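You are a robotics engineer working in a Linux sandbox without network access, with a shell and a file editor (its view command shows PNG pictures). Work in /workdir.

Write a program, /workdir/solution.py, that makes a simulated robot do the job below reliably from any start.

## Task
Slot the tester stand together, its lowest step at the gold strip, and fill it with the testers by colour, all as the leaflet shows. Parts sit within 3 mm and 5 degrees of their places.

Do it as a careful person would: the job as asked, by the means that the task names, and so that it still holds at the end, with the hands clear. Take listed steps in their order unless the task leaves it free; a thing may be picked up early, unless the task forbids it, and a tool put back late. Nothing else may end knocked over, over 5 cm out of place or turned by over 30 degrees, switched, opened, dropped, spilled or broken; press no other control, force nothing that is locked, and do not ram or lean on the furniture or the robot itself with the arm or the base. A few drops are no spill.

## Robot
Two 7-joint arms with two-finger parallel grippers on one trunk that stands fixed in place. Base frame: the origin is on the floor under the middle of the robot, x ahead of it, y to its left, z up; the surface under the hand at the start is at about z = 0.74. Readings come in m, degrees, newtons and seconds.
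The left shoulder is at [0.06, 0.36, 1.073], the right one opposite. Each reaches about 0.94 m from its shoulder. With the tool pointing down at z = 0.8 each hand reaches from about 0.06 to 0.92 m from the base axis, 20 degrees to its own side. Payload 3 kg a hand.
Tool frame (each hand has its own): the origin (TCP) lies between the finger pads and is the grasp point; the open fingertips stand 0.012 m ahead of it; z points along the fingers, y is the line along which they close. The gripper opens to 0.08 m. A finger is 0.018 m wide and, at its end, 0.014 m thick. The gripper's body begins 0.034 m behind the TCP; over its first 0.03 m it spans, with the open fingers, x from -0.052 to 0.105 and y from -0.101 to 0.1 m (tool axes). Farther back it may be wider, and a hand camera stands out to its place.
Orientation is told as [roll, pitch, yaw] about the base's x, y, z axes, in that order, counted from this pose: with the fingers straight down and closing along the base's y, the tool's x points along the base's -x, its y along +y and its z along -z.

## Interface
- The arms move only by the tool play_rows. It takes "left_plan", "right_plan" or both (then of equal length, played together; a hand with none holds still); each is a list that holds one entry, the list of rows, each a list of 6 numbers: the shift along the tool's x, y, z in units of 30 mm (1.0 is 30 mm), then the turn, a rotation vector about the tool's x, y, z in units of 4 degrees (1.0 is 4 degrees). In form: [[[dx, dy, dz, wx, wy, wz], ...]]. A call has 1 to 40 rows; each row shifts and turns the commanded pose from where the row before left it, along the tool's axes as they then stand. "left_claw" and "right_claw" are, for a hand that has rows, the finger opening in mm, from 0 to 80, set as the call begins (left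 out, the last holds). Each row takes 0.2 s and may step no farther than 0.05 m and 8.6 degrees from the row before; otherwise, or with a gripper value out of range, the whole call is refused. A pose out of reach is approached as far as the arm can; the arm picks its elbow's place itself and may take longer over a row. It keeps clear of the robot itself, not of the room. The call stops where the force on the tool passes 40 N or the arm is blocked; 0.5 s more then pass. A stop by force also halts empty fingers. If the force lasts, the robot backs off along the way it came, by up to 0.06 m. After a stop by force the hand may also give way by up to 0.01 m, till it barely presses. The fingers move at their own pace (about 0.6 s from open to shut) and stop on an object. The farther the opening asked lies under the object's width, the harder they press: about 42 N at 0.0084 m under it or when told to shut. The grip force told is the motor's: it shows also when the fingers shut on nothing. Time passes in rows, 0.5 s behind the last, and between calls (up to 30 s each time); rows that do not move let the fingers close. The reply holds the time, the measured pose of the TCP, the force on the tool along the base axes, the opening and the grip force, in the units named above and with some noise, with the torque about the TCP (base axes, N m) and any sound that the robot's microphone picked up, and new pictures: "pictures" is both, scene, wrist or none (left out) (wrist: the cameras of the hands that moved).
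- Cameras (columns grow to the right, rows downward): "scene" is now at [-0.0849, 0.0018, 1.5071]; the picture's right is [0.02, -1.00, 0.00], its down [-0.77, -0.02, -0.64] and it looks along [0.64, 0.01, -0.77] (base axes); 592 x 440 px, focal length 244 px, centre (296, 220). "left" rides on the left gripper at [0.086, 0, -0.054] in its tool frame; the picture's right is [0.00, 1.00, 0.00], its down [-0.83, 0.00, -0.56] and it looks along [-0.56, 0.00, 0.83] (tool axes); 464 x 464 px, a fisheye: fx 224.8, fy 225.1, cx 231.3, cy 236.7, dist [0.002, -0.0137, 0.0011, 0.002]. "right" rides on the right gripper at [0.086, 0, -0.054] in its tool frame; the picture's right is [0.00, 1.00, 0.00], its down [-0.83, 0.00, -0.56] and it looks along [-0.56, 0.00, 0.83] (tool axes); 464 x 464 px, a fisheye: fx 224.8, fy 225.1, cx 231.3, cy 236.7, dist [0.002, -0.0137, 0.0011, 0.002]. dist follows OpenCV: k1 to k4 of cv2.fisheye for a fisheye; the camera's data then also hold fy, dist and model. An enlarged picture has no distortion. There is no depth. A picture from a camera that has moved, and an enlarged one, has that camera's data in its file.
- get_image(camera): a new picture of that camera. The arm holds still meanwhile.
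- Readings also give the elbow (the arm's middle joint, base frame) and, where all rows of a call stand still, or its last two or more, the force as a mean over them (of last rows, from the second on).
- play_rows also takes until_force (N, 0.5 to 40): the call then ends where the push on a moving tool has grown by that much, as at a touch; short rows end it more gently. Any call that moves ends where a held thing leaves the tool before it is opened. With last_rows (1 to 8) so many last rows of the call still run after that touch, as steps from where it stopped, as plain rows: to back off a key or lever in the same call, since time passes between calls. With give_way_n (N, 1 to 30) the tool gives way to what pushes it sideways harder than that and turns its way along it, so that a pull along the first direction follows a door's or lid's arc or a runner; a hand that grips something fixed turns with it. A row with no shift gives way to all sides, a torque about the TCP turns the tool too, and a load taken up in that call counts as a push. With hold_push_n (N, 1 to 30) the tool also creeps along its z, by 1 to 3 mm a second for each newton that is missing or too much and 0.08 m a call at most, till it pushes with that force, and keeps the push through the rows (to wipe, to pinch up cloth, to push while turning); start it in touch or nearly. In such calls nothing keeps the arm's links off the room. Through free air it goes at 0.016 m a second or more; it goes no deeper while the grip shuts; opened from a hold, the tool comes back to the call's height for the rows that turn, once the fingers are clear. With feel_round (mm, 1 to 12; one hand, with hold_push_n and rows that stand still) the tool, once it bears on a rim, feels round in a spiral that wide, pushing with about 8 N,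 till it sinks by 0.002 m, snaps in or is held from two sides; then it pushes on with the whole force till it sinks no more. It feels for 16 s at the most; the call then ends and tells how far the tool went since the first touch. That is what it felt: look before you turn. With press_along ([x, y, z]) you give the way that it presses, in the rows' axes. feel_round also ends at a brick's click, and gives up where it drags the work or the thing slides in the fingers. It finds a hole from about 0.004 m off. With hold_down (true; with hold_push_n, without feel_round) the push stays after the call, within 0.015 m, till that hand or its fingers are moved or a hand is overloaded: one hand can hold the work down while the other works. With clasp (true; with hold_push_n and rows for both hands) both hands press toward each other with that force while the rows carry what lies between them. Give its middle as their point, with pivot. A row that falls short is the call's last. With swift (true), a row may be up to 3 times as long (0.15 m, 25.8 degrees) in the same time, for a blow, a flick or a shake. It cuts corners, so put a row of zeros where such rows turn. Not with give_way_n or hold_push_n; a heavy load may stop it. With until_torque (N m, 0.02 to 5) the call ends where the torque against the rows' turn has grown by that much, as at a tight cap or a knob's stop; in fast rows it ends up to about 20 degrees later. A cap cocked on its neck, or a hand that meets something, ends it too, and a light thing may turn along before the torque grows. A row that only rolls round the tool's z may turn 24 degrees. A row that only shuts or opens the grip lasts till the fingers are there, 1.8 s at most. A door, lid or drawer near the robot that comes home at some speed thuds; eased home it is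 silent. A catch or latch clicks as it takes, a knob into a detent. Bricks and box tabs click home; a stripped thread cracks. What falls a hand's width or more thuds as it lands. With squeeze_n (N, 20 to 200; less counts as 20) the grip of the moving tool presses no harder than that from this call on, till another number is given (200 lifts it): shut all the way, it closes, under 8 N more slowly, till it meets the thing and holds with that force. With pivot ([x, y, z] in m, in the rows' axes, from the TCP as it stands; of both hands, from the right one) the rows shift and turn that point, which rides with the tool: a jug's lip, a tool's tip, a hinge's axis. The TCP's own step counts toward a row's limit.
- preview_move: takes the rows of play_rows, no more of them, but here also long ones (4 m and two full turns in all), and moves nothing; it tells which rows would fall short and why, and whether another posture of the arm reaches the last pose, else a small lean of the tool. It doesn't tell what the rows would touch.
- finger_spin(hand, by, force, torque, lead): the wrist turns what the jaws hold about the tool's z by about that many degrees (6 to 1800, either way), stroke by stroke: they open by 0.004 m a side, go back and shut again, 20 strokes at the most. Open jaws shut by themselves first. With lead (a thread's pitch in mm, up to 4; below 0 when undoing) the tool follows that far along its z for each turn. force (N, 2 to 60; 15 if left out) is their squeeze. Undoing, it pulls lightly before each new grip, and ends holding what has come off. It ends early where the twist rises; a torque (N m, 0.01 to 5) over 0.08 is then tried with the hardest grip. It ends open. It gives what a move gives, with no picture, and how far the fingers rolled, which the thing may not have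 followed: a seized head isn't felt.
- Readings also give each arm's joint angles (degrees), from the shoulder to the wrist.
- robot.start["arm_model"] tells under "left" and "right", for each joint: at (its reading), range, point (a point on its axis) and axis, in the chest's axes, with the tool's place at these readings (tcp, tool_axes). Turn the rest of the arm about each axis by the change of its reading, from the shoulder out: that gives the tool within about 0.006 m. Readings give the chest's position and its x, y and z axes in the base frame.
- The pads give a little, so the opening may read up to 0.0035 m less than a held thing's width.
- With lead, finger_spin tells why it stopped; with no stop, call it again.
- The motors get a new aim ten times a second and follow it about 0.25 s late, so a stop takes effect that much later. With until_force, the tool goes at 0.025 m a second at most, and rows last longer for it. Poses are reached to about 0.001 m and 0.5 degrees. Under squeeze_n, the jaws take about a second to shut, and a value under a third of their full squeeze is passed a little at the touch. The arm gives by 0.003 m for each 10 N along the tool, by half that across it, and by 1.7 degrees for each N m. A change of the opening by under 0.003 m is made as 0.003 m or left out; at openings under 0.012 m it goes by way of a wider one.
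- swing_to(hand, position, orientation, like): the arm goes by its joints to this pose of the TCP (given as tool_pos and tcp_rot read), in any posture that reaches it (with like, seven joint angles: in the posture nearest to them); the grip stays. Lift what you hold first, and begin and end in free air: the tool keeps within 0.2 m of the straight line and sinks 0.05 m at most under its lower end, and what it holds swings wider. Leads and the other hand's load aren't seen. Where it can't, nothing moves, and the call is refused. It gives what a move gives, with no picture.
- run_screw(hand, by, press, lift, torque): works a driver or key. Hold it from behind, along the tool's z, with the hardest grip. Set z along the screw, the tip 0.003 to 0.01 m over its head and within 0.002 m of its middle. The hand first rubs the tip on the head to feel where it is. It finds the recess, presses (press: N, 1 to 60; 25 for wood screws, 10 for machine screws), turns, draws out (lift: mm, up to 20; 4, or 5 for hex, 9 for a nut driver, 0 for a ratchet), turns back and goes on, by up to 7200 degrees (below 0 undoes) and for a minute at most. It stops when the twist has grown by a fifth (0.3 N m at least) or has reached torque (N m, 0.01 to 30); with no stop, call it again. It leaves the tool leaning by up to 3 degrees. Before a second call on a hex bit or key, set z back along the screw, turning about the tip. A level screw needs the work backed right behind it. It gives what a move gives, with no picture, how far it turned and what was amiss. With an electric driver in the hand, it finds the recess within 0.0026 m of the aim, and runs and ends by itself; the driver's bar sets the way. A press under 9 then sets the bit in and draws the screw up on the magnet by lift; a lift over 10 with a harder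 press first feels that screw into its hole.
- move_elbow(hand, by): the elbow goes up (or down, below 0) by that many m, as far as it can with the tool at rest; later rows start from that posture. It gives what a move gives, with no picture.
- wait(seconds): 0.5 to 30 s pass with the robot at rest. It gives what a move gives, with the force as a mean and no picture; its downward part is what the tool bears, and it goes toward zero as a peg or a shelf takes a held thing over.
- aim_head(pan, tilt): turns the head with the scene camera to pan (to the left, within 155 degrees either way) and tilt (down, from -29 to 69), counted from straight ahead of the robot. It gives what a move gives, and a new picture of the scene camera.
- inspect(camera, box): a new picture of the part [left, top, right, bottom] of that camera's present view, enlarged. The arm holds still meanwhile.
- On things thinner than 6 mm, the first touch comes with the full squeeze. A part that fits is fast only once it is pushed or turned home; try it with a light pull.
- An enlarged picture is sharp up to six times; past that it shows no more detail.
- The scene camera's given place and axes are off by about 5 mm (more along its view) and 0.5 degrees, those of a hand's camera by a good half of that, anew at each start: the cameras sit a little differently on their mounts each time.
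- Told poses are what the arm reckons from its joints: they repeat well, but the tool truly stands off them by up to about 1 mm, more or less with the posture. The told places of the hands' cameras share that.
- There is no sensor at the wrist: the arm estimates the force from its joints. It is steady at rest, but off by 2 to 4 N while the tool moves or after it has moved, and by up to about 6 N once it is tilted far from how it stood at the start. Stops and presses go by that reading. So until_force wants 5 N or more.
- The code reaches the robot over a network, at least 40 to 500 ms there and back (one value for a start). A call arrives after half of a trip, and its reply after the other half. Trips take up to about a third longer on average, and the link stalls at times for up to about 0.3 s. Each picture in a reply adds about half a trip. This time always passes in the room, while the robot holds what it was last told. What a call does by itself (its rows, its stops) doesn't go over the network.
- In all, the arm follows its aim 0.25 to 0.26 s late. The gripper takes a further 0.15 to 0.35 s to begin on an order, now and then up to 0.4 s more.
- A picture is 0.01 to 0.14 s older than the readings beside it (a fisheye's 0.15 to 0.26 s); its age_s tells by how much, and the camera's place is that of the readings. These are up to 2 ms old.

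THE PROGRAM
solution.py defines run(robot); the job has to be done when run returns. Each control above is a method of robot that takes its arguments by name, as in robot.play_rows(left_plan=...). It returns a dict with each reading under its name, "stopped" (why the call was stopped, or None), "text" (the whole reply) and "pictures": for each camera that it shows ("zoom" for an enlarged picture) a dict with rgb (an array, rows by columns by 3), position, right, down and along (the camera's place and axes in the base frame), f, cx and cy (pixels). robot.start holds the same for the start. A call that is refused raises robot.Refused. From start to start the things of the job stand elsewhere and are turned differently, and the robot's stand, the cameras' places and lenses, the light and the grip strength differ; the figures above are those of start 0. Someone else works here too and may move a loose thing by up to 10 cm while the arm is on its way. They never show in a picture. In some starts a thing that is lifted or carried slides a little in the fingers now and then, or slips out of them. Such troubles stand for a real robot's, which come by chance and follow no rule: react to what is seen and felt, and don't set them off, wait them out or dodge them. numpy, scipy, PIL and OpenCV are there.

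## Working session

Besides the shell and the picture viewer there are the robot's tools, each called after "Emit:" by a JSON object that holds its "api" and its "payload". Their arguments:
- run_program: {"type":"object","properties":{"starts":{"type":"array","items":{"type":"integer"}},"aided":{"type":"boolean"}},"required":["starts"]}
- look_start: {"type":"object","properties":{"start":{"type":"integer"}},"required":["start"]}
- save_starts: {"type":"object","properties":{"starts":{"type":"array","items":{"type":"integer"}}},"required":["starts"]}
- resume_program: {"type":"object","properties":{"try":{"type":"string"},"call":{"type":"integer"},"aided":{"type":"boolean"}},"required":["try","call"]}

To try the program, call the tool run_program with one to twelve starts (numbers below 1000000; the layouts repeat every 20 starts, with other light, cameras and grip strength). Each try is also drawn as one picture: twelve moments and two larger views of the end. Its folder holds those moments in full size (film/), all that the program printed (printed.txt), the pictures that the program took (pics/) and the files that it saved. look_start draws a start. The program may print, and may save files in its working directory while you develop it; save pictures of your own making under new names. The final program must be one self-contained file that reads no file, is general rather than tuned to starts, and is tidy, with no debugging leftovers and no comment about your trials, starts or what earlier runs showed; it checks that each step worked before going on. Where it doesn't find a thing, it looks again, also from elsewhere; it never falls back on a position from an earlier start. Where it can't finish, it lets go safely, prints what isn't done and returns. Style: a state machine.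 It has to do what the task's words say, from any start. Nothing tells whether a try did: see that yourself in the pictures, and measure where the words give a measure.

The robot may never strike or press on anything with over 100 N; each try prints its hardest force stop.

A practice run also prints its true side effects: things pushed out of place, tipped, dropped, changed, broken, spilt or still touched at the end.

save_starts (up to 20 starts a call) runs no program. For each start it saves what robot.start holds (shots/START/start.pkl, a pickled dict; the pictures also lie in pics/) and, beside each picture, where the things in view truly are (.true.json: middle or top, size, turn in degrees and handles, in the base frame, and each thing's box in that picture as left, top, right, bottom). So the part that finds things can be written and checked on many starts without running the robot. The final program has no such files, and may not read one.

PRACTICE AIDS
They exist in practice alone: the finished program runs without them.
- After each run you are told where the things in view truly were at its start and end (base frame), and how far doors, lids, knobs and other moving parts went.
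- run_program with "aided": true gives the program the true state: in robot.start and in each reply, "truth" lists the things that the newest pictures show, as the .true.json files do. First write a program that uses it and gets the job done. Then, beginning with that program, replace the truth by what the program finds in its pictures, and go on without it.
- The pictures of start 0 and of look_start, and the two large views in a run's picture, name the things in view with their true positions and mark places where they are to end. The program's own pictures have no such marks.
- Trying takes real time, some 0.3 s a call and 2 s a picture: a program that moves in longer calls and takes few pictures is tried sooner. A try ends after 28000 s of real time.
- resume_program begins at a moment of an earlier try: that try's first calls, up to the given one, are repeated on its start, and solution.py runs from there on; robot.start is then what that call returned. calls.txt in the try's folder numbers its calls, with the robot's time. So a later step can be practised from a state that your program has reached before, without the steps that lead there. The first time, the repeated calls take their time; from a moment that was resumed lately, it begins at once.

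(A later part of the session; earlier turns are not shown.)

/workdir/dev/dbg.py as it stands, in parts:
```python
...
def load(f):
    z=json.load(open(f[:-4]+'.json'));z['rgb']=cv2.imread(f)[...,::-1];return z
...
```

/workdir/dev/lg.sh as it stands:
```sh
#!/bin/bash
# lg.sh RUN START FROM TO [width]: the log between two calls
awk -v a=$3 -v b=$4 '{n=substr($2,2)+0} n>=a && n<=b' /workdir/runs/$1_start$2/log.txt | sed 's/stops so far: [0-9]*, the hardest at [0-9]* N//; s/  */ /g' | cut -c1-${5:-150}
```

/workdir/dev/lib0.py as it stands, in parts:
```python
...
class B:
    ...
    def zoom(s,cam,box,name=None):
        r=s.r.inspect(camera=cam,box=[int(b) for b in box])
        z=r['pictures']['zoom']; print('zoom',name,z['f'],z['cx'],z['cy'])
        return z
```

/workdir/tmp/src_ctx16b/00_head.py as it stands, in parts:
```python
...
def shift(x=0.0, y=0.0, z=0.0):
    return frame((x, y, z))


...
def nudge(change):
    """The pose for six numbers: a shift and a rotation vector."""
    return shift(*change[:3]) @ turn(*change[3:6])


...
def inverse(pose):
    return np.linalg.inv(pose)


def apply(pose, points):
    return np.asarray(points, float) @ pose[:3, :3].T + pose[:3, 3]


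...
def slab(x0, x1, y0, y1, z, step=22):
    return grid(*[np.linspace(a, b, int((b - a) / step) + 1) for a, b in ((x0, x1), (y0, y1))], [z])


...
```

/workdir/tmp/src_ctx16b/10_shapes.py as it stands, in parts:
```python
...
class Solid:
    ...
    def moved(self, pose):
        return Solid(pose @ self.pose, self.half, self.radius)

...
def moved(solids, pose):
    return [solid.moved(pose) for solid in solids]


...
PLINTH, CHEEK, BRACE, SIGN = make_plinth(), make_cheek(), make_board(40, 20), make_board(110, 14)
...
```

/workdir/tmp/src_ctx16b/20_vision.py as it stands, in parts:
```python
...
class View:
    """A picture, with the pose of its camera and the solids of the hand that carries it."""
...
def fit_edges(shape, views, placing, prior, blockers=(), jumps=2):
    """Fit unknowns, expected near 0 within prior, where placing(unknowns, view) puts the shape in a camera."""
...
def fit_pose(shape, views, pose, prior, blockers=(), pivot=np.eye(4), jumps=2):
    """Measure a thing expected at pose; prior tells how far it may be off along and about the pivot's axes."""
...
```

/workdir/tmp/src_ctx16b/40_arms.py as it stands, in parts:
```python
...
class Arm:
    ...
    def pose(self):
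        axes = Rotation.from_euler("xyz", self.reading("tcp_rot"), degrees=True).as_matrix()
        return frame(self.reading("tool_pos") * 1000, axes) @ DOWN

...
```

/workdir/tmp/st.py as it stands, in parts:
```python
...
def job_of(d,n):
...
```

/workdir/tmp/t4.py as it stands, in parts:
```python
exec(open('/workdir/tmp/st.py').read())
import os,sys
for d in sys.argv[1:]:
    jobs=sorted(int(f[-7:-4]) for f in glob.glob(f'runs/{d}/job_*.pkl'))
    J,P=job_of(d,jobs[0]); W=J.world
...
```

```bash
cd /workdir; ls runs/056_start374 | head -30; ls runs/056_start374/ov_1[0-2]*; cat dev/log.py | head -150
```

```text
calls.txt
film
film.png
job_020.pkl
job_023.pkl
job_049.pkl
job_075.pkl
job_082.pkl
job_095.pkl
job_123.pkl
job_144.pkl
job_165.pkl
job_186.pkl
job_207.pkl
job_226.pkl
job_244.pkl
job_258.pkl
job_277.pkl
job_295.pkl
job_315.pkl
job_332.pkl
job_351.pkl
job_370.pkl
job_386.pkl
job_403.pkl
job_407.pkl
job_424.pkl
job_440.pkl
job_457.pkl
job_474.pkl
runs/056_start374/ov_105.jpg
runs/056_start374/ov_107.jpg
runs/056_start374/ov_110.jpg
runs/056_start374/ov_112.jpg
runs/056_start374/ov_115.jpg
runs/056_start374/ov_117.jpg
runs/056_start374/ov_119.jpg
runs/056_start374/ov_121.jpg
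runs/056_start374/ov_126.jpg
runs/056_start374/ov_128.jpg


# ===================== DEV LOGGING (not part of the final program) =====================
import time as _time, pickle as _pickle, traceback as _tb
_log=open('log.txt','w'); _J=[None]; _n=[0]; _fits=[]; _calls=[0]
np.set_printoptions(precision=1,suppress=True,linewidth=200)
def L(*a):
    t=_J[0].link.reply['time_s'] if _J[0] else 0
    print('%5.1f #%d'%(t,_calls[0]),*a,file=_log,flush=True)
def _six(p): return np.r_[p[:3,3],yaw_of(p)]
_NAMES={id(v):k for k,v in list(globals().items()) if isinstance(v,Shape)}
_fit_pose=fit_pose
def fit_pose(shape,views,pose,prior,blockers=(),pivot=np.eye(4),jumps=2):
    f=_fit_pose(shape,views,pose,prior,blockers,pivot,jumps)
    if hasattr(views[0],'tag'):
      L('      fit',_NAMES.get(id(shape),'group%d'%len(shape.solids)),'pr',prior[0],'d',change_of(inverse(pose@pivot)@f.pose@pivot),'q %.2f'%f.quality,f.count,'%.1f'%f.shown)
      for v in views:
        if not hasattr(v,'ov'): v.ov=cv2.resize((v.rgb[...,::-1]*255).astype(np.uint8),None,fx=2,fy=2,interpolation=cv2.INTER_CUBIC)
        P,_=shape.edges(apply(inverse(f.pose),v.eye)); P=apply(f.pose,P); ok=np.ones(len(P),bool)
        for s in list(blockers)+v.hand: ok&=~s.hides(v.eye,P+unit(v.eye-P),-0.2)
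        for u in (v.pixels(P[ok])+0.5)*2-0.5:
            if 0<=u[0]<v.ov.shape[1]-1 and 0<=u[1]<v.ov.shape[0]-1: v.ov[int(u[1]+.5),int(u[0]+.5)]=(0,255,0) if f.quality>0.5 else (0,0,255)
        _dirty[v.tag]=v
    return f
_dirty={}
def _flush():
    for k,v in _dirty.items(): cv2.imwrite('ov_%03d.jpg'%k,v.ov,[1,88])
    _dirty.clear()
_look=Arm.look
def look(self,*a,**k):
    v=_look(self,*a,**k); v.tag=_calls[0]; L('   LOOK',self.side,v.tag); _snap(v); return v
Arm.look=look
def _snap(v):
    J=_J[0]; W=J.world
    st={'things':[(t.name,None if t.local is None else t.pose,getattr(t.parent,'name',getattr(t.parent,'side',None))) for t in W.things],
        'corr':{a.side:a.camera_correction for a in J.arms},'scene':J.scene_correction,'tools':{a.side:(a.pose,a.gap,a.joints) for a in J.arms},
        'truth':J.link.reply.get('truth')}
    _pickle.dump(st,open('st_%03d.pkl'%_calls[0],'wb'))
_call=Link.call
def call(self,control,**a):
    _flush(); _calls[0]+=1
    try: r=_call(self,control,**a)
    except Exception as e: L('   REFUSED',control,e); raise
    side=a.get('hand') or ('left' if 'left_plan' in a else 'right')
    if control not in('aim_head','wait'):
        opt={k:v for k,v in a.items() if k in('until_force','hold_push_n','feel_round','left_claw','right_claw')}
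        extra=[l for l in r['text'].split('\n') if not l.startswith(('time_s','left_','right_','chest','head pan','stopped in')) and l.strip() and 'joints allow' not in l]
        L('   ',control[:5],side[0],len(a.get(side+'_plan',[[]])[0]),opt or '',np.array(r[side+'_tool_pos'])*1000,np.array(r[side+'_tcp_rot']),'F',np.array(r[side+'_contact_force']),'gap %.1f'%(r[side+'_finger_gap']*1000),('STOP '+r['stopped'].split('; the commanded')[0].split('): ')[-1][:90]) if r['stopped'] else '',' | '.join(extra)[:200])
    return r
Link.call=call
_close=Link.close_up
def close_up(self,camera,*a):
    _calls[0]+=1; v=_close(self,camera,*a)
    if len(a)>2: v.tag=_calls[0]; L('   SIDE',camera,v.tag,'f %.0f'%v.focal[0])
    return v
Link.close_up=close_up
_find=World.find
def find(self,thing,views,near=None,**k):
    r=_find(self,thing,views,near,**k)
    if thing.looks is not None: L('   find',thing.name,r,_six(thing.pose) if r else '','LYING' if r and thing.is_lying else '','near' if near is not None else '')
    return r
World.find=find
_fb=World.find_dropped
def find_dropped(self,b,*a):
    r=_fb(self,b,*a); L('   DROPPED',b.name,r,change_of(b.pose) if r else ''); return r
World.find_dropped=find_dropped
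_slide=Job.slide_in
def slide_in(self,plan,goal):
    home=goal@inverse(plan.thing.local); _miss[0]=-1
    r=_slide(self,plan,goal); L('   SLIDE',plan.thing.name,plan.arm.side[0],r<=HOME_WITHIN,'end-home',plan.arm.pose[:3,3]-home[:3,3],'miss %.1f'%_miss[0],'fails',plan.thing.failures); return r
_miss=[0]; _tmiss=Thing.height_over
def miss(self,a,b): _miss[0]=_tmiss(self,a,b); return _miss[0]
Thing.height_over=miss
_seated=World.measure_seated
def measure_seated(self,thing,views,seat):
    r=_seated(self,thing,views,seat); L('   SEATED',thing.name,'q %.2f'%r.quality,'h %.1f'%_tmiss(thing,r.pose,seat)); return r
World.measure_seated=measure_seated
_hold=World.measure_hold
def measure_hold(self,thing,view,*a):
    g=thing.grasped; r=_hold(self,thing,view,*a)
    if thing.local is not None and thing.grasped is not g: L('   SLID',thing.name,change_of(thing.grasped@inverse(g)))
    if not r: L('   HOLD False',thing.name)
    return r
World.measure_hold=measure_hold
Job.slide_in=slide_in
def _pname(p): return getattr(p,'name',getattr(p,'side',None))
def _save(J):
    st={'things':{t.name:(t.local,_pname(t.parent),t.failures) for t in J.world.things},'corr':[a.camera_correction for a in J.arms],
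        'aim':[a.aim for a in J.arms],'scene':J.scene_correction,'table':J.world.table,'workplace':J.workplace,'calls':_calls[0],
        'lost':{t.name:(t.lost_at,next((i for i,g in enumerate(t.grips) if g is t.grip),None)) for t in J.world.things},
        'start':{k:J.link.robot.start[k] for k in('arm_model','chest position','chest axes')}}
    _pickle.dump(st,open('job_%03d.pkl'%_calls[0],'wb'))
def _restore(robot,st):
    robot.start.update(st['start']); robot.start['pictures']=robot.aim_head(pan=0,tilt=50)['pictures']; st['table']=st['table'].reshape(-1,2); J=Job(robot); P={_pname(x):x for x in J.world.things+J.arms}; P[None]=None
    for n,(l,p,f) in st['things'].items(): P[n].local,P[n].parent,P[n].grasped,P[n].grip=l,P[p],l,(P[n].grips or [None])[0]
    for n,(l,g) in st.get('lost',{}).items(): P[n].lost_at,P[n].grip=l,None if g is None else P[n].grips[g]
    for a,c,m in zip(J.arms,st['corr'],st['aim']): a.camera_correction,a.aim=c,m
    J.scene_correction,J.world.table,J.workplace=st['scene'],st['table'],st['workplace']; _calls[0]=st['calls']
    J.survey=J.choose; J.surveyed=True
    return J
def _wrap(name):
    f=getattr(Job,name)
    def g(self,*a,**k):
        p=self.plan; t=_time.process_time()
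        L('STATE',name,*((p.thing.name,p.arm.side,'turn',p.turn,'grip',[i for i,x in enumerate(p.thing.grips) if x is p.grip],'seating',p.seating) if p and name in('take','put') else [getattr(x,'name','') for x in a[:1]]))
        if name=='choose': _save(self)
        r=f(self,*a,**k); _flush()
        if name=='survey': L('workplace',None if self.workplace is None else _six(self.workplace))
        return r
    setattr(Job,name,g)
_fc=fit_camera
def fit_camera(*a):
    c,f=_fc(*a); L('   camera',change_of(c),_six(f.pose),'q %.2f'%f.quality); return c,f
for _s in ('recover','set_aside','look_for','report','survey','choose','take','put','check','hand_over','finish','failed','search','draw_plinth','review','relocate','lost','lay_down','shove'):
    if hasattr(Job,_s): _wrap(_s)
def run(robot):
    _J[0]=_restore(robot,_pickle.loads(RESUME)) if 'RESUME' in globals() else Job(robot)
    if 'dev_setup' in globals(): dev_setup(_J[0])
    try: _J[0].run()
    except BaseException: L(_tb.format_exc()); raise
    finally: _flush()
```

View /workdir/runs/056_start374/ov_107.jpg

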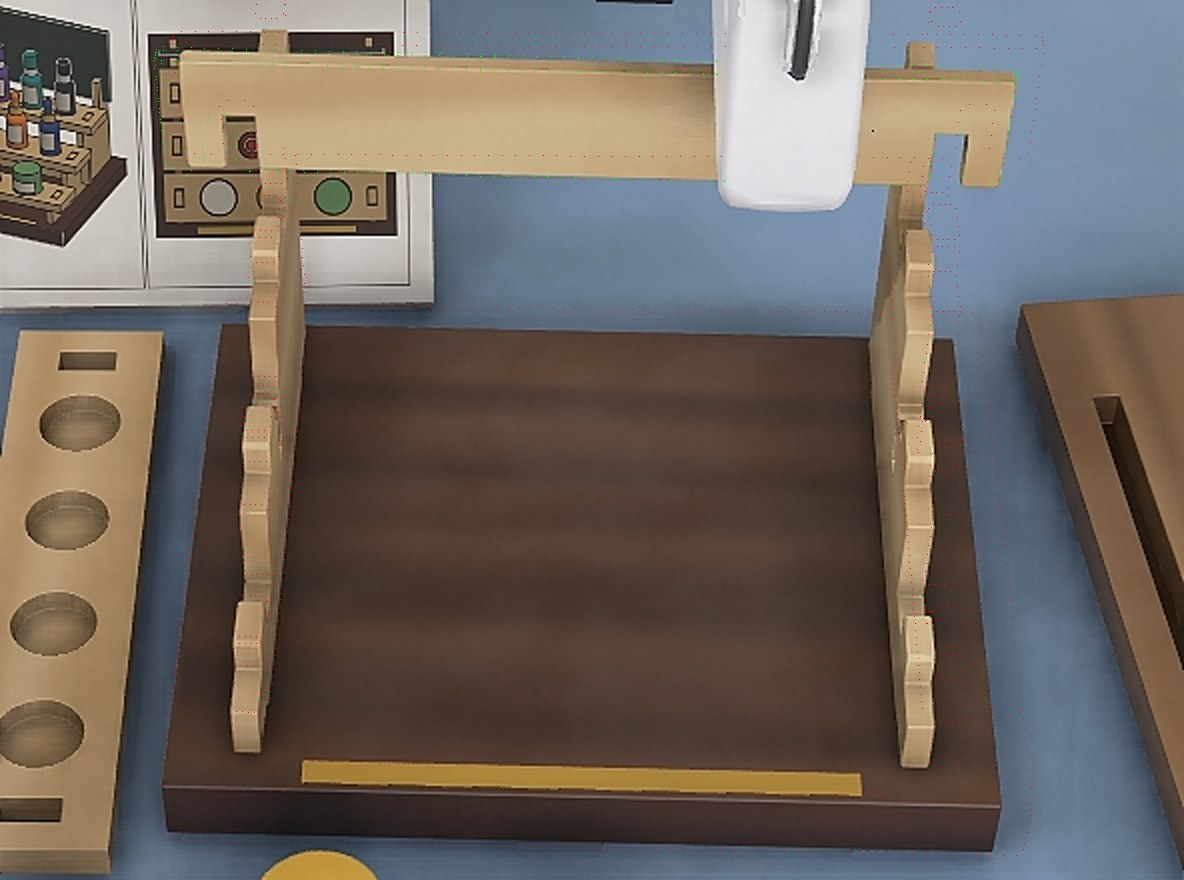

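View /workdir/runs/056_start374/ov_110.jpg

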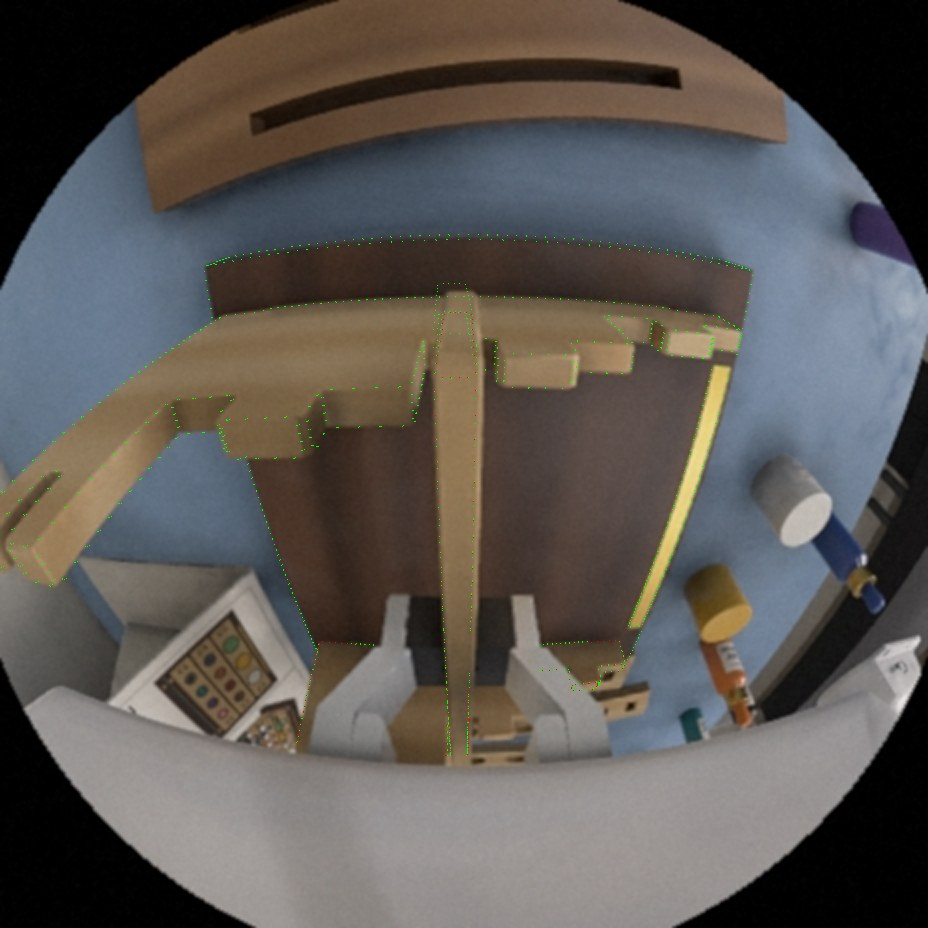

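```bash
cd /workdir; dev/lg.sh 056 374 1 21 150 | grep -E "camera|find|STATE" | head -50; dev/lg.sh 056 374 200 226 170 | grep -vE "CHEEK|SEATED"| head -70
```

```text
 9.3 #5 find plinth True [627.8 -31.3 766. -91.5] 
 9.3 #5 find rack True [ 624.2 -290.5 760. 6. ] 
 9.3 #5 find leaflet True [766.8 210.5 740. 1.2] 
 26.9 #12 camera [-2.5 0. -0.8 -0.2 -0. 0. ] [649.9 -38.1 766. -91.8] q 0.98
 45.2 #20 camera [ 1. -0.9 -10.4 -0.1 -0.1 -0. ] [648.8 -38.3 766. -91.8] q 0.98
 45.2 #20 camera [ 7. -13.7 14.4 0.2 -0. 0.4] [648.7 -38.3 766. -91.8] q 0.76
 45.2 #20 find rack True [ 642.9 -297. 760. 5.6] 
 45.2 #20 find leaflet True [790.4 230. 740. 0.6] 
 45.2 #20 find pot shelf True [603.9 231.5 740. 10.1] 
 45.2 #20 find middle shelf True [628.7 333.3 740. -0.2] 
 45.2 #20 find top shelf True [643.6 143.1 740. -0.2] 
 45.2 #20 find pink spray True [629.9 427.4 740. 0. ] 
 45.2 #20 find purple spray True [ 439.8 -198.9 740. 0. ] 
 45.2 #20 find teal spray True [413.4 285.8 740. 0. ] 
 45.2 #20 find black spray True [392.8 211.9 740. 0. ] 
 45.2 #20 find brown dropper True [436.3 409. 740. 0. ] 
 45.2 #20 find red dropper True [ 442.6 -396.8 740. 0. ] 
 45.2 #20 find orange dropper True [451.1 125.3 740. 0. ] 
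 45.2 #20 find blue dropper True [396.1 -0.5 740. 0. ] 
 45.2 #20 find white pot True [463.8 -37.5 740. 0. ] 
 45.2 #20 find yellow pot True [486. 50.4 740. 0. ] 
 45.2 #20 find green pot True [ 415. -278.2 740. 0. ] 
 45.2 #20 STATE look_for 
 45.2 #20 STATE choose
 45.2 #20 STATE take left cheek right turn 0 grip [0] seating True
314.7 #201 SIDE scene 201 f 1861
314.7 #201 fit group17 pr 3 d [ 1.3 -2.7 1. -0.1 0. -0.3] q 0.44 712 0.6
314.7 #201 fit BRACE pr 1.2 d [-0.5 0.1 -2.1 1.5 -0.1 0.1] q 0.49 230 1.0
314.7 #201 fit BRACE pr 5 d [-0.5 0.1 -8.2 1.5 -0.1 0. ] q 0.49 228 1.0
314.7 #201 fit BRACE pr 5 d [ -0.5 0.1 -20.1 1.5 -0.1 0. ] q 0.49 228 1.0
314.7 #201 fit BRACE pr 10 d [-0.5 0.1 -8.2 1.5 -0.1 0. ] q 0.49 228 1.0
314.7 #201 fit BRACE pr 0 d [ 0. 0.2 -0. 0.1 0. -0.1] q 0.22 86 0.6
317.2 #202 play_ r 1 {'until_force': 22} [657.2 -93.4 823.8] [-0.1 0.2 88.2] F [ 0.1 1.1 -0.3] gap 5.8 STOP the force on the tool changed by as much as was asked 
318.3 #203 play_ r 2 [657.3 -93.5 823.8] [-0.1 0.2 88.2] F [-0.7 1.3 -0.3] gap 5.8 
318.3 #203 LOOK right 203
319.5 #205 SIDE scene 205 f 1861
319.5 #205 fit group17 pr 3 d [ 1.3 -2.7 1.2 -0.1 0. -0.3] q 0.44 715 0.7
319.5 #205 fit BRACE pr 1.2 d [-0.6 0.3 -2.6 1.4 -0.1 0.1] q 0.53 234 1.0
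319.5 #205 fit BRACE pr 5 d [-0.6 0.4 -8.6 1.4 -0.1 0.1] q 0.53 232 1.0
319.5 #205 fit BRACE pr 5 d [ -0.6 0.3 -20.6 1.4 -0.1 0.1] q 0.55 235 1.0
319.5 #205 fit BRACE pr 10 d [ 6.2 0.4 -8.6 1.5 -0.1 0.1] q 0.65 236 1.0
319.5 #205 fit BRACE pr 0 d [-0. 0.5 -0. 0. 0. 0.1] q 0.37 82 0.5
319.5 #205 SLID cross brace [ 6.2 0. -2.6 0. -0.1 0. ]
319.5 #205 SLIDE cross brace r False end-home [0.8 1.8 9.6] miss 10.9 fails 4
321.3 #206 play_ r 1 {'until_force': 9} [657. -89.2 824. ] [-0.1 0.2 88.2] F [ 0.3 -2. -0.6] gap 5.8 
323.4 #207 play_ r 7 [656.7 -89.3 884.6] [ 0.1 0.4 88.7] F [ 1. 1.6 -1.9] gap 5.8 
323.4 #207 STATE failed cross brace
323.4 #207 STATE choose
323.4 #207 STATE put cross brace right turn 0 grip [0] seating True
324.5 #208 play_ r 1 [656.4 -89. 925.5] [ 0.1 0.4 88.7] F [ 0.3 -1.5 -2.3] gap 5.8 
325.4 #209 swing r 0 [657.6 -88.8 925. ] [ 0.1 0.4 88.2] F [-0.5 -0.5 -2.1] gap 5.8 
326.5 #210 play_ r 2 [657.7 -88.8 925. ] [ 0.1 0.4 88.2] F [-0.6 -0.5 -2.3] gap 5.8 
326.5 #210 LOOK right 210
326.5 #210 fit group17 pr 5.0 d [ 0.2 0.2 -0. 0. -0. 0. ] q 0.81 741 0.8
328.1 #212 SIDE scene 212 f 1704
328.1 #212 fit group17 pr 3 d [ 0.9 -3.3 1.9 0. 0.1 -0.4] q 0.39 893 0.8
328.1 #212 fit BRACE pr 1.2 d [ 1. -0. 2.1 1.1 -0.1 0.3] q 0.48 282 1.2
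328.1 #212 fit BRACE pr 5 d [ 1.1 -0. -3.9 1.1 -0.1 0.3] q 0.48 282 1.2
328.1 #212 fit BRACE pr 5 d [ -5.9 -0.1 -16. 1.1 -0.2 0.2] q 0.58 290 1.3
328.1 #212 fit BRACE pr 10 d [ 1.1 -0. -3.9 1.1 -0.1 0.3] q 0.48 282 1.2
328.1 #212 fit BRACE pr 0 d [-0. 0.1 -0. 0. 0. 0.1] q 0.26 89 0.6
328.1 #212 fit group17 pr 1.2 d [-0. -0. -0.1 0. -0. 0. ] q 0.81 740 0.8
330.6 #213 play_ r 3 [657.4 -87.4 888.5] [ 0.1 0.4 88.2] F [ 0.5 0.6 -0.5] gap 5.8 
332.2 #214 play_ r 1 {'until_force': 9} [657.6 -87.6 868.1] [ 0.1 0.4 88.2] F [1. 0.2 0.1] gap 5.8 
333.2 #215 play_ r 2 [657.4 -87.6 868.3] [ 0.1 0.4 88.2] F [0.8 0.1 0.2] gap 5.8 
333.2 #215 LOOK right 215
333.2 #215 fit group17 pr 5.0 d [-0.2 -0.1 0. -0. 0. -0. ] q 0.80 658 0.7
335.0 #217 SIDE scene 217 f 1861
335.0 #217 fit group17 pr 3 d [ 1. -3.4 1.9 -0. 0.1 -0.3] q 0.44 734 0.7
335.0 #217 fit BRACE pr 1.2 d [ 0.5 -0. 0.9 0.8 -0.2 0.1] q 0.59 282 1.2
335.0 #217 fit BRACE pr 5 d [-6.3 -0. -5.1 0.8 -0.2 0.1] q 0.59 288 1.3
335.0 #217 fit BRACE pr 5 d [ -6.2 -0. -17.1 0.8 -0.2 0.1] q 0.59 288 1.3
335.0 #217 fit BRACE pr 10 d [ 0.6 -0. -5.1 0.8 -0.2 0.1] q 0.59 282 1.2
335.0 #217 fit BRACE pr 0 d [ 0. 0. -0. 0. 0. 0.1] q 0.46 91 0.6
335.0 #217 fit group17 pr 1.2 d [ 0. 0. 0.1 -0. 0. -0. ] q 0.80 661 0.7
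337.2 #218 play_ r 2 [656.6 -89.3 859.5] [ 0.1 0.4 88.2] F [ 0. 0.4 -0.7] gap 5.8 
339.8 #219 play_ r 2 {'until_force': 9} [657.2 -89.2 811.1] [ 0.1 0.4 88.2] F [ 2.3 -1.4 0.4] gap 5.8 
340.8 #220 play_ r 2 [657.2 -89.2 811.5] [ 0.1 0.4 88.2] F [ 2. -1.7 0.1] gap 5.8 
340.8 #220 LOOK right 220
342.1 #222 SIDE scene 222 f 1861
342.1 #222 fit group17 pr 3 d [ 1.3 -2.9 1. -0.1 0.1 -0.3] q 0.46 716 0.7
342.1 #222 fit BRACE pr 1.2 d [-0.2 -0.3 0.9 1.6 0. 0.1] q 0.62 211 0.9
342.1 #222 fit BRACE pr 5 d [-0.2 -0.2 -5.6 1.1 0. 0.1] q 0.60 207 0.9
342.1 #222 fit BRACE pr 5 d [ -4.5 -0.1 -17.8 0.5 -0.2 0.1] q 0.54 211 0.9
342.1 #222 fit BRACE pr 10 d [-2.1 -0.1 -6.3 0.1 0.2 0.2] q 0.63 208 0.9
342.1 #222 fit BRACE pr 0 d [-0. -0.1 -0. -0.1 0. 0.2] q 0.38 88 0.6
342.1 #222 SLID cross brace [-0.2 0. 0.9 0. 0. 0. ]
342.1 #222 SLIDE cross brace r True end-home [ 0.2 -1. -2.3] miss -2.2 fails 5
344.2 #223 play_ r 1 {'right_claw': 14.0} [657.2 -89.2 811.4] [ 0.1 0.4 88.2] F [ 1.9 -1.9 0.7] gap 13.6 
344.2 #223 STATE check
345.9 #224 play_ r 5 [657. -89.2 866.3] [ 0.1 0.4 88.2] F [-0.4 -1.1 -2. ] gap 13.6 
345.9 #224 LOOK right 224
345.9 #224 fit group18 pr 5.0 d [ 0.1 -0.2 0. 0. 0. -0. ] q 0.81 788 0.7
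347.4 #226 SIDE scene 226 f 1861
347.4 #226 fit group18 pr 3 d [ 1. -2.1 -0.2 -0. -0.1 -0. ] q 0.34 999 0.8
```

```bash
cd /workdir; for d in runs/05[3-6]_start*; do [ -f $d/log.txt ] && echo "$(basename $d) $(grep ' camera ' $d/log.txt | sed 's/.*camera//; s/  */ /g' | awk -F']' '{printf "%s] %s |", $1, $3}')"; done | cut -c1-200; ls runs/056_start374/pics | head -20
```

```text
053_start8 
054_start0  [ 2.3 0.1 -1.7 -0.4 0.2 0. ]  q 0.99 | [-0.7 -0.6 -3.8 -0.4 -0.1 -0. ]  q 0.98 | [ 1.6 0.8 -11.9 -0.1 0.1 0.2]  q 0.93 |
054_start11  [ 5.5 0.2 -1.7 -0.2 0.2 0. ]  q 0.99 | [ 0.9 1.9 -2.6 -0.2 0.1 0. ]  q 0.99 | [ -0.6 3.7 -15.6 0.6 -0.2 -0.6]  q 0.98 |
054_start14  [-2.6 -2. -0.8 -0. -0.2 -0.1]  q 0.99 | [ 1.5 1.2 -3.2 -0.1 0.4 0.2]  q 0.99 | [ 2.7 -0.4 -13.5 0.1 -0.3 -0. ]  q 0.96 |
054_start17  [ 3. -2.8 -4.1 0. -0.1 -0.1]  q 0.99 | [ 2.6 -0.3 -10.2 -0.3 -0.1 -0.1]  q 0.99 | [ 1.5 4.1 -6.1 0.3 0. -0.2]  q 0.97 |
054_start2  [ 0.1 -0.5 -0.9 -0.1 0.1 0.1]  q 0.98 | [ 1.8 1.1 -2.8 -0. -0.1 -0.1]  q 0.99 | [-4.7 1.8 -9.2 0.4 -0.1 -0.1]  q 0.98 |
054_start3  [ 0.8 1.3 -0.5 -0.1 -0.1 -0.1]  q 0.99 | [ 1. 2.4 -1.5 -0. -0.2 -0.1]  q 0.99 | [ 0.7 6.5 -2.8 0.1 0.4 -0. ]  q 0.92 |
055_start352  [ 2. -0.3 -1.7 -0. -0.1 0.1]  q 0.99 | [-3.4 0.2 -6.2 0.1 0. 0.1]  q 0.99 | [-0.7 4.2 -8.5 0.2 0.2 -0.1]  q 0.95 |
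055_start353  [ 2.4 -1.2 -3.5 -0.3 -0.3 0.3]  q 0.99 | [ 1.2 2.7 -2. -0.1 0.2 0.1]  q 0.99 | [ 2. 0.7 -1.6 0. -0.3 0.1]  q 0.96 |
055_start354  [ 2.7 2.3 -5.7 0.1 0. -0. ]  q 0.99 | [ 1.4 2.2 0.9 -0.1 0.3 0.1]  q 0.99 | [ 5.4 -0.3 -0.8 0.5 0.7 0.3]  q 0.96 |
055_start355  [ 3.6 1.3 -1.3 0.3 0.2 0. ]  q 0.99 | [-1.5 -0.3 -0.3 -0.3 -0.1 -0. ]  q 0.97 | [ 0.4 2.5 -4.6 0.1 0. 0.4]  q 0.98 |
055_start356  [-1.3 1.4 -7.6 -0.2 0.1 -0. ]  q 0.98 | [-0.9 -0.5 0.3 0.1 -0.2 -0.2]  q 0.97 | [ 4.1 -4.7 -4.3 -0.6 0.3 -0.5]  q 0.89 |
055_start357  [-1.1 2.5 -2.6 -0.2 -0.1 -0. ]  q 0.97 | [ 0.3 1.4 -3.7 -0. 0. 0. ]  q 0.99 | [-1.7 4.5 6.9 0.3 0.3 0. ]  q 0.94 |
055_start358  [-1.3 -1.8 3.4 -0.1 -0. 0. ]  q 1.00 | [ 0.3 -1.6 2.5 -0.1 -0. -0. ]  q 1.00 | [-4.4 5.2 -0.9 -0.1 -0. -0.4]  q 0.98 |
055_start359  [ 0.2 2.1 -1.8 -0.1 -0.2 -0.1]  q 0.97 | [ 2. 3.7 -5.3 -0.4 0.4 0.2]  q 0.97 | [ 1.9 -5.2 -1.7 0.1 -0.4 0.1]  q 0.95 |
055_start360  [2.8 3.4 0.5 0. 0.1 0. ]  q 0.98 | [ 0.6 -1.8 3.9 -0.2 0.1 0. ]  q 0.98 | [-1. 0.1 -9.1 -0.2 -0.2 0. ]  q 0.89 |
055_start361  [-2.5 1.2 0.1 -0.1 -0.1 -0. ]  q 0.99 | [-2.9 0.8 -5.7 -0.2 0.1 -0.1]  q 0.97 | [ 0.2 12.3 -9.6 0.1 0.2 -0.1]  q 0.97 |
055_start362  [ 0.6 -1. 1.6 -0.2 0.3 0.1]  q 0.99 | [-1.3 1.8 -2.4 -0.2 0.1 0. ]  q 0.97 | [-6.3 4.7 -1.9 -0.3 -0. -0.1]  q 0.98 |
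055_start363  [ 1.8 2.7 4.9 -0.1 0.2 0.1]  q 0.99 | [ 0.9 -1.7 -4.7 0.1 0.3 0.1]  q 0.99 | [ 2.6 0.9 -0.9 -0.4 0.2 -0.4]  q 0.96 |
056_start364  [-1.1 1. -7.6 -0.1 -0.1 -0.1]  q 0.99 | [-0.3 0.1 4.6 -0.3 -0. 0. ]  q 1.00 | [ 3.2 5.2 -2.9 0.1 -0.1 -0.2]  q 0.98 |
056_start365  [ 2.9 -0.2 -4.4 -0. -0.1 -0.1]  q 0.99 | [ 3. 2. 2.4 0. -0. -0. ]  q 0.99 | [ 0. 1.8 -6.7 0.8 0.6 -0. ]  q 0.97 |
056_start366  [-0.9 3.7 3.9 0. -0.2 -0.3]  q 0.97 | [ 2.1 1.3 2. -0.2 0.2 0.1]  q 0.99 | [ 0. -6.2 -6.2 -0.3 -0.3 -0.7]  q 0.98 |
056_start367  [ 1. 0.2 -1.3 -0.2 -0.1 -0.1]  q 0.99 | [ 0.8 0.9 0.5 0.1 0.1 -0.3]  q 0.99 | [ -3.2 1.5 -14.4 0.6 -0.1 -0. ]  q 0.87 |
056_start368  [-0.2 1.9 -4. -0.1 0.3 0.2]  q 1.00 | [ 0.1 -0.7 -0.2 -0. -0.1 -0.1]  q 1.00 | [ -3. 3. -13.9 -0.2 0.2 -0.2]  q 0.99 |
056_start369  [ 1.9 1.7 1.2 -0.1 0.2 0.1]  q 0.97 | [-0.5 0.3 -0.2 0.2 -0.3 0.2]  q 0.92 | [-0.6 -1.6 -5.4 -0. -0.2 0.1]  q 0.91 |
056_start370  [-2.1 0.2 -0.3 -0.1 0.2 0. ]  q 1.00 | [ 2.2 -1.4 -3.7 0.1 0. -0. ]  q 0.99 | [ 1.9 -5. -14.5 -0.5 0.5 0.1]  q 0.99 |
056_start371  [ 1.1 4. -0.2 0.1 -0.1 -0. ]  q 0.96 | [ 4.3 0.5 -1. -0.4 0.2 0. ]  q 0.95 | [ -0.7 5.8 -17.2 -0.1 -0.3 -0.2]  q 0.97 |
056_start372  [-3.3 -0.4 -6.4 -0.4 0.1 -0. ]  q 0.97 | [-0.4 -0. -6.5 -0.4 0.1 0.1]  q 0.99 | [-4.5 -0.2 -1.8 0.4 0. -0.2]  q 0.94 |
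056_start373  [ 4.2 -0.3 1.8 0. -0.3 0.3]  q 0.99 | [-0.8 -1.8 -0.5 -0.2 -0.2 -0.1]  q 0.99 | [ 5.1 2.6 -11.5 -0.1 -0.3 -0.4]  q 0.97 |
056_start374  [-2.5 0. -0.8 -0.2 -0. 0. ]  q 0.98 | [ 1. -0.9 -10.4 -0.1 -0.1 -0. ]  q 0.98 | [ 7. -13.7 14.4 0.2 -0. 0.4]  q 0.76 |
056_start375  [ 1.1 -0.8 0.2 -0.2 -0.2 -0.1]  q 0.98 | [ 0.6 -0.8 -1. -0. -0.1 -0.1]  q 0.97 | [ 0.4 -0.5 -3.5 -0.4 -0.2 0.5]  q 0.92 |
000_left.json
000_left.png
000_right.json
000_right.png
000_scene.json
000_scene.png
004_scene.json
004_scene.png
005_zoom.json
005_zoom.png
006_zoom.json
006_zoom.png
010_left.json
010_left.png
013_left.json
013_left.png
015_left.json
015_left.png
021_right.json
021_right.png
```

```bash
cd /workdir; cat dev/dbg.py | head -60; cat tmp/st.py; cat runs/056_start374/pics/005_zoom.json; echo; cat runs/056_start374/pics/004_scene.json
```

```text
import sys,glob,json,pickle
exec(''.join(open(f).read() for f in sorted(glob.glob('/workdir/src/*.py'))))
def load(f):
    z=json.load(open(f[:-4]+'.json'));z['rgb']=cv2.imread(f)[...,::-1];return z
def overlay(view,items,scale=2,blockers=(),im=None):
    if im is None: im=cv2.resize((view.rgb[...,::-1]*255).astype(np.uint8),None,fx=scale,fy=scale,interpolation=cv2.INTER_CUBIC)
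    for shape,pose,col in items:
        P,_=shape.edges(apply(inverse(pose),view.eye)); P=apply(pose,P)
        ok=np.ones(len(P),bool)
        for s in list(blockers)+view.hand: ok&=~s.hides(view.eye,P+unit(view.eye-P),-0.2)
        for u in (view.pixels(P[ok])+0.5)*scale-0.5:
            if 0<=u[0]<im.shape[1]-1 and 0<=u[1]<im.shape[0]-1: im[int(u[1]+.5),int(u[0]+.5)]=col
    return im
def tpose(t,dz):
    return shift(*(np.array(t['centre'])*1000+[0,0,dz]))@turn(z=t['yaw'])
def truth(s):
    T=json.load(open(f'/workdir/shots/{s%20}/pics/000_scene.true.json'))['things']
    N=['plinth','cheek1','cheek2','brace','sign','white','yellow','green','pshelf','brown','red','orange','blue','bshelf','pink','purple']
    dz={'plinth':13,'cheek1':-60.5,'cheek2':-60.5,'brace':-20,'sign':-55,'pshelf':-6,'bshelf':-6}
    out={n:tpose(t,dz.get(n,0)) for n,t in zip(N,T)}
    for n in out:
        if n not in dz: out[n][2,3]=740
    return out
# load a Job from a job_###.pkl (offline)
exec(open('/workdir/dev/dbg.py').read())
np.set_printoptions(precision=1,suppress=True,linewidth=200)
class R:
    class Refused(Exception): pass
def set_arm(a,pose,gap=None):
    j=a.chain.solve([pose])[0][0]; ang=Rotation.from_matrix((pose@inverse(DOWN))[:3,:3]).as_euler('xyz',degrees=True)
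    a.link.reply=dict(a.link.reply,**{a.side+'_tool_pos':pose[:3,3]/1000,a.side+'_tcp_rot':ang,a.side+'_joint angles':j}); a.aim=pose
    if gap is not None: a.link.reply[a.side+'_finger_gap']=gap/1000
def job_of(d,n):
    st=pickle.load(open(f'/workdir/runs/{d}/job_{n:03d}.pkl','rb')); s=int(d.split('start')[1])%20
    r=R(); r.start=pickle.load(open(f'/workdir/shots/{s}/start.pkl','rb')); r.start.update(st['start']); J=Job(r)
    nm=lambda p:getattr(p,'name',getattr(p,'side',None)); P={nm(x):x for x in J.world.things+J.arms}; P[None]=None
    for k,(l,p,f) in st['things'].items(): P[k].local,P[k].parent,P[k].grasped,P[k].grip=l,P[p],l,(P[k].grips or [None])[0]
    for a,c,m in zip(J.arms,st['corr'],st['aim']): a.camera_correction=c; set_arm(a,m)
    J.scene_correction,J.world.table,J.workplace=st['scene'],st['table'].reshape(-1,2),st['workplace']
    return J,P
{"position": [-0.0812, 0.0, 1.5032], "right": [0.0006, -1.0, 0.0], "down": [-0.7667, -0.0005, -0.642], "along": [0.642, 0.0004, -0.7667], "f": 615.6, "cx": 521.8, "cy": 221.2, "age_s": 0.043}
{"position": [-0.0812, 0.0, 1.5032], "right": [0.0006, -1.0, 0.0], "down": [-0.7667, -0.0005, -0.642], "along": [0.642, 0.0004, -0.7667], "f": 267.2, "cx": 296.0, "cy": 220.0, "age_s": 0.046}
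```

```bash
cd /workdir; cat > tmp/t_scene.py <<'EOF'
import sys,os,time
exec(open('/workdir/tmp/st.py').read())
def fit_camera2(shots, plinth, camera_prior, play, blockers, first, jumps=3):
    def placing(change, view):
        return inverse(view.told @ nudge(change[:6])) @ plinth @ nudge(change[6:])
    def misses(change):
        return np.r_[np.ravel([apply(placing(change, shot[0]), corners) - there for shot, there in zip(shots, seen)]), change / prior]
    prior = np.array([*camera_prior, play, play, 0.5, 1e-3, 1e-3, play / 4])
    corners, views = slab(-135, 135, -112, 112, 0, 200), sum(shots, [])
    fits=[]
    for shot in shots:
        along=shot[0].pose[:3,2]
        fits.append(max([fit_pose(PLINTH, shot, shift(*along*k)@plinth, first[1], blockers, jumps=jumps) for k in first[0]],key=lambda f:f.quality))
    seen = [apply(inverse(shot[0].pose) @ fit.pose, corners) for shot, fit in zip(shots, fits)]
    rough = least_squares(misses, np.zeros(12), x_scale=prior).x
    fine, quality, count = fit_edges(PLINTH, views, lambda change, view: placing(rough + change, view), prior, blockers, jumps=0)
    return (rough+fine)[:6],quality,fits[0].quality
runs=sys.argv[1:]
for d in runs:
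    d=os.path.basename(d)
    js=sorted(glob.glob(f'runs/{d}/job_*.pkl'))
    if not js: continue
    n=int(js[0][-7:-4]); J,P=job_of(d,n); W=J.world
    zs=sorted(glob.glob(f'runs/{d}/pics/*zoom.png'))[:2]
    out=[]
    for first,cp in ((((0,),(10,10,5,.4,.4,1.5)),7),(((0,),(10,10,10,.4,.4,1.5)),12),(((0,20,-20),(10,10,5,.4,.4,1.5)),12)):
        views=[View(load(z)) for z in zs]
        c,q,q0=fit_camera2([views],W.plinth.pose,(5,5,cp,.5,.5,.5),0.3,W.rack and [s for t in [W.rack,W.leaflet]+W.racked for s in moved(t.shape.solids,t.pose)],first)
        out.append(f'{c} q {q:.2f}/{q0:.2f}')
    print(d,' | '.join(out).replace('  ',' '),flush=True)
EOF
time python3 tmp/t_scene.py runs/056_start374 runs/056_start367 runs/056_start371 runs/056_start368 runs/055_start356 runs/055_start360
```

```text
056_start374 [ 7. -13.7 14.4  0.2 -0.  0.4] q 0.76/0.76 | [ 4.6 -0.4 -22.7  0.9  0.3  0.2] q 0.98/0.98 | [ 4.6 -0.4 -22.7  0.9  0.3  0.2] q 0.98/0.98
056_start367 [ -3.2  1.5 -14.4  0.6 -0.1 -0. ] q 0.87/0.86 | [ -3.6  1. -14.8  0.6 -0.1 -0. ] q 0.86/0.86 | [ -3.7  1. -14.8  0.6 -0.1 -0. ] q 0.87/0.87
056_start371 [ -0.7  5.8 -17.2 -0.1 -0.3 -0.2] q 0.97/0.97 | [ -0.8  5.7 -17.3 -0.1 -0.3 -0.2] q 0.97/0.97 | [ -0.7  5.7 -17.3 -0.1 -0.3 -0.2] q 0.97/0.97
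056_start368 [ -3.  3. -13.9 -0.2  0.2 -0.2] q 0.99/0.99 | [ -2.9  2.9 -14.  -0.2  0.2 -0.2] q 0.99/0.99 | [ -2.7  2.9 -14.  -0.2  0.2 -0.2] q 0.99/0.99
055_start356 [ 4.1 -4.7 -4.3 -0.6 0.3 -0.5] q 0.89/0.89 | [ 4.1 -4.7 -4.3 -0.6 0.3 -0.5] q 0.89/0.89 | [ 4. -4.9 -4.5 -0.6 0.3 -0.5] q 0.89/0.91
055_start360 [-1.  0.1 -9.1 -0.2 -0.2 0. ] q 0.89/0.88 | [-1.  0. -9.2 -0.2 -0.2 0. ] q 0.89/0.88 | [-1. -0.1 -9.3 -0.2 -0.2 0. ] q 0.88/0.89
real	0m9.596s
user	0m16.143s
sys	0m0.892s
```

```bash
cd /workdir; grep -E "STATE put|fit (SPRAY|DROPPER|POT) pr 1.2 |SLIDE" runs/056_start374/log.txt | tail -44 | sed 's/  */ /g' | cut -c1-130
```

```text
520.6 #322 STATE put pink spray left turn 285 grip [0] seating True
527.9 #325 fit SPRAY pr 1.2 d [ 0.4 0. -0.6 -0.3 0. 0.1] q 0.74 145 0.9
532.8 #328 fit SPRAY pr 1.2 d [ 1.1 0.3 -1.3 0. -0.4 -0. ] q 0.81 138 0.9
536.1 #330 SLIDE pink spray l True end-home [ 0.1 -0.6 0.8] miss 0.8 fails 0
557.5 #341 STATE put purple spray right turn 150 grip [0] seating True
565.4 #344 fit SPRAY pr 1.2 d [ 0.2 -0.2 -0.4 0.5 0.4 -0.2] q 0.65 139 0.9
569.7 #347 fit SPRAY pr 1.2 d [ 2. 0. -1.7 0.6 -0.4 -0.2] q 0.77 139 0.9
573.0 #349 SLIDE purple spray r True end-home [-0.1 -0. 0.9] miss 0.9 fails 0
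593.7 #360 STATE put teal spray left turn 195 grip [0] seating True
602.5 #363 fit SPRAY pr 1.2 d [-0.1 0.1 -0.3 0.5 0.1 -0.2] q 0.76 144 0.9
607.2 #366 fit SPRAY pr 1.2 d [ 1.3 0. -1.5 0.4 -0.6 -0.1] q 0.75 143 0.9
610.6 #368 SLIDE teal spray l True end-home [-0.2 -0.1 1. ] miss 1.0 fails 0
628.7 #376 STATE put black spray left turn 150 grip [0] seating True
638.1 #379 fit SPRAY pr 1.2 d [-0.8 -0.2 0.3 -0.3 0.1 0.1] q 0.78 141 0.9
642.8 #382 fit SPRAY pr 1.2 d [-1.3 0.8 1.1 0.3 0.5 -0.1] q 0.70 138 0.9
645.9 #384 SLIDE black spray l True end-home [ 0.2 0. -0.7] miss -0.7 fails 0
664.9 #393 STATE put brown dropper left turn 210 grip [0] seating True
673.4 #396 fit DROPPER pr 1.2 d [-0.9 0.1 -0.1 0.6 0.6 -0.2] q 0.66 157 0.9
677.8 #399 fit DROPPER pr 1.2 d [-0.6 0.1 -0.5 -0. 0.4 0. ] q 0.60 155 0.9
680.9 #401 SLIDE brown dropper l True end-home [ 0.2 0. -0.1] miss -0.1 fails 0
706.0 #414 STATE put red dropper right turn 150 grip [1] seating True
715.1 #417 fit DROPPER pr 1.2 d [ 0.2 0.2 -0.1 0.7 0.2 -0.4] q 0.69 148 0.9
719.9 #420 fit DROPPER pr 1.2 d [ 0.8 0.2 -0.7 0.3 0.1 -0.2] q 0.75 154 0.9
723.5 #422 SLIDE red dropper r True end-home [ 0.4 -0.2 -0. ] miss -0.0 fails 1
739.2 #430 STATE put orange dropper right turn 0 grip [0] seating True
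744.3 #433 fit DROPPER pr 1.2 d [-0.1 0. -0.7 0. 0. -0. ] q 0.78 152 0.9
749.3 #436 fit DROPPER pr 1.2 d [ 0.1 0.2 -0.9 0.1 -0.1 -0. ] q 0.68 155 0.9
752.4 #438 SLIDE orange dropper r True end-home [0.4 0.1 0. ] miss 0.0 fails 0
770.7 #447 STATE put blue dropper right turn 105 grip [0] seating True
777.0 #450 fit DROPPER pr 1.2 d [ 0.6 0.4 1.8 -0.3 0.1 0.1] q 0.68 164 0.9
781.7 #453 fit DROPPER pr 1.2 d [ 2.1 0.3 0.3 0.1 -0.3 -0. ] q 0.67 164 0.9
784.9 #455 SLIDE blue dropper r True end-home [ 0.5 -0.1 0.3] miss 0.3 fails 0
802.1 #464 STATE put white pot right turn 0 grip [0] seating True
806.4 #467 fit POT pr 1.2 d [-0.3 -0. -0.7 0. -0.2 -0. ] q 0.99 110 1.0
810.6 #470 fit POT pr 1.2 d [-0.1 -0. -0.4 -0.1 -0.1 0. ] q 0.96 110 1.0
813.7 #472 SLIDE white pot r True end-home [0.2 0.7 0.1] miss 0.1 fails 0
829.5 #481 STATE put yellow pot right turn 0 grip [0] seating True
833.9 #484 fit POT pr 1.2 d [ 0.2 0.1 -0.5 0.1 0. -0. ] q 0.97 110 1.0
838.2 #487 fit POT pr 1.2 d [ 0.1 0.1 -0.3 0.1 0.1 -0. ] q 0.85 110 1.0
841.3 #489 SLIDE yellow pot r True end-home [ 0.1 -0.4 0.3] miss 0.3 fails 0
861.1 #498 STATE put green pot right turn 180 grip [0] seating True
869.5 #501 fit POT pr 1.2 d [ 2.3 -0.3 1.8 -0.2 0.4 0.1] q 0.86 101 0.9
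873.9 #504 fit POT pr 1.2 d [-0.3 0.3 -0.2 0.1 0.5 -0. ] q 0.92 103 0.9
876.8 #506 SLIDE green pot r True end-home [0.5 0.2 0.1] miss 0.1 fails 0
```

```bash
cd /workdir; cat > tmp/t_scene2.py <<'EOF'
import sys,os,time
src=open('/workdir/tmp/t_scene.py').read().split('runs=sys.argv')[0]; exec(src)
rng=np.random.default_rng(1)
V=[(((0,),(10,10,5,.4,.4,1.5)),7),(((0,),(10,10,10,.4,.4,1.5)),12),(((0,20,-20),(10,10,5,.4,.4,1.5)),12),(((0,20,-20),(10,10,10,.4,.4,1.5)),12)]
bad=np.zeros(len(V)); N=0
for d in sys.argv[1:]:
    d=os.path.basename(d)
    js=sorted(glob.glob(f'runs/{d}/job_*.pkl'))
    if not js: continue
    n=int(js[0][-7:-4]); J,P=job_of(d,n); W=J.world
    zs=sorted(glob.glob(f'runs/{d}/pics/*zoom.png'))[:2]
    bl=[s for t in [W.rack,W.leaflet]+W.racked for s in moved(t.shape.solids,t.pose)]
    views=[View(load(z)) for z in zs]
    c0,q0,_=fit_camera2([views],W.plinth.pose,(5,5,12,.5,.5,.5),0.3,bl,V[3][0])
    true=views[0].told@nudge(c0)
    for k in range(4):
        e=rng.normal(size=6)*(5,5,0,.5,.5,.5); e[2]=rng.uniform(-35,25)
        for v in views: v.told=v.pose=true@inverse(nudge(e))
        r=[]
        for i,(first,cp) in enumerate(V):
            c,q,_=fit_camera2([views],W.plinth.pose,(5,5,cp,.5,.5,.5),0.3,bl,first)
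            ok=abs(c[2]-e[2])<4 and q>q0-0.08; bad[i]+=not ok; r.append('ok' if ok else 'BAD %.2f'%q)
        N+=1
        if any(x!='ok' for x in r): print(d,e,r,flush=True)
print(N,bad)
EOF
time python3 tmp/t_scene2.py runs/056_start3* runs/055_start35[2-9]
```

```text
056_start364 [ -1.4   6.5 -18.4  -1.4  -0.9  -0.1] ['BAD 0.72', 'BAD 0.72', 'BAD 0.72', 'BAD 0.72']
056_start367 [  1.3  -0.5 -12.2   0.5  -1.1  -0.1] ['BAD 0.46', 'ok', 'BAD 0.46', 'ok']
056_start368 [  3.3   7.6 -28.4  -1.2   0.3   1.3] ['BAD 0.72', 'BAD 0.72', 'BAD 0.73', 'BAD 0.72']
056_start370 [ 2.5  0.8 13.4  1.4  0.4 -0.6] ['BAD 0.50', 'BAD 0.50', 'BAD 0.50', 'ok']
056_start372 [ -3.7   1.8 -33.6  -0.2  -1.    0.2] ['BAD 0.67', 'ok', 'ok', 'ok']
056_start372 [-8.   9.1  6.1 -0.8  0.3 -0.2] ['BAD 0.60', 'BAD 0.74', 'ok', 'BAD 0.74']
056_start373 [  0.2  -6.8 -30.1  -0.    0.4  -0.5] ['BAD 0.78', 'ok', 'ok', 'ok']
056_start375 [  7.2   0.  -31.1   0.5  -0.2   0.7] ['BAD 0.68', 'ok', 'ok', 'ok']
055_start352 [-2.8  4.4 15.  -0.8  0.4  0.2] ['BAD 0.52', 'ok', 'ok', 'ok']
055_start356 [ -2.1   0.3 -34.9   1.1   0.5  -0.1] ['BAD 0.60', 'BAD 0.61', 'BAD 0.61', 'BAD 0.75']
055_start358 [  1.3  -6.5 -26.7   0.8  -0.6  -0.4] ['BAD 0.73', 'ok', 'ok', 'ok']
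80 [11.  5.  5.  4.]
real	2m44.807s
user	5m14.341s
sys	0m10.085s
```

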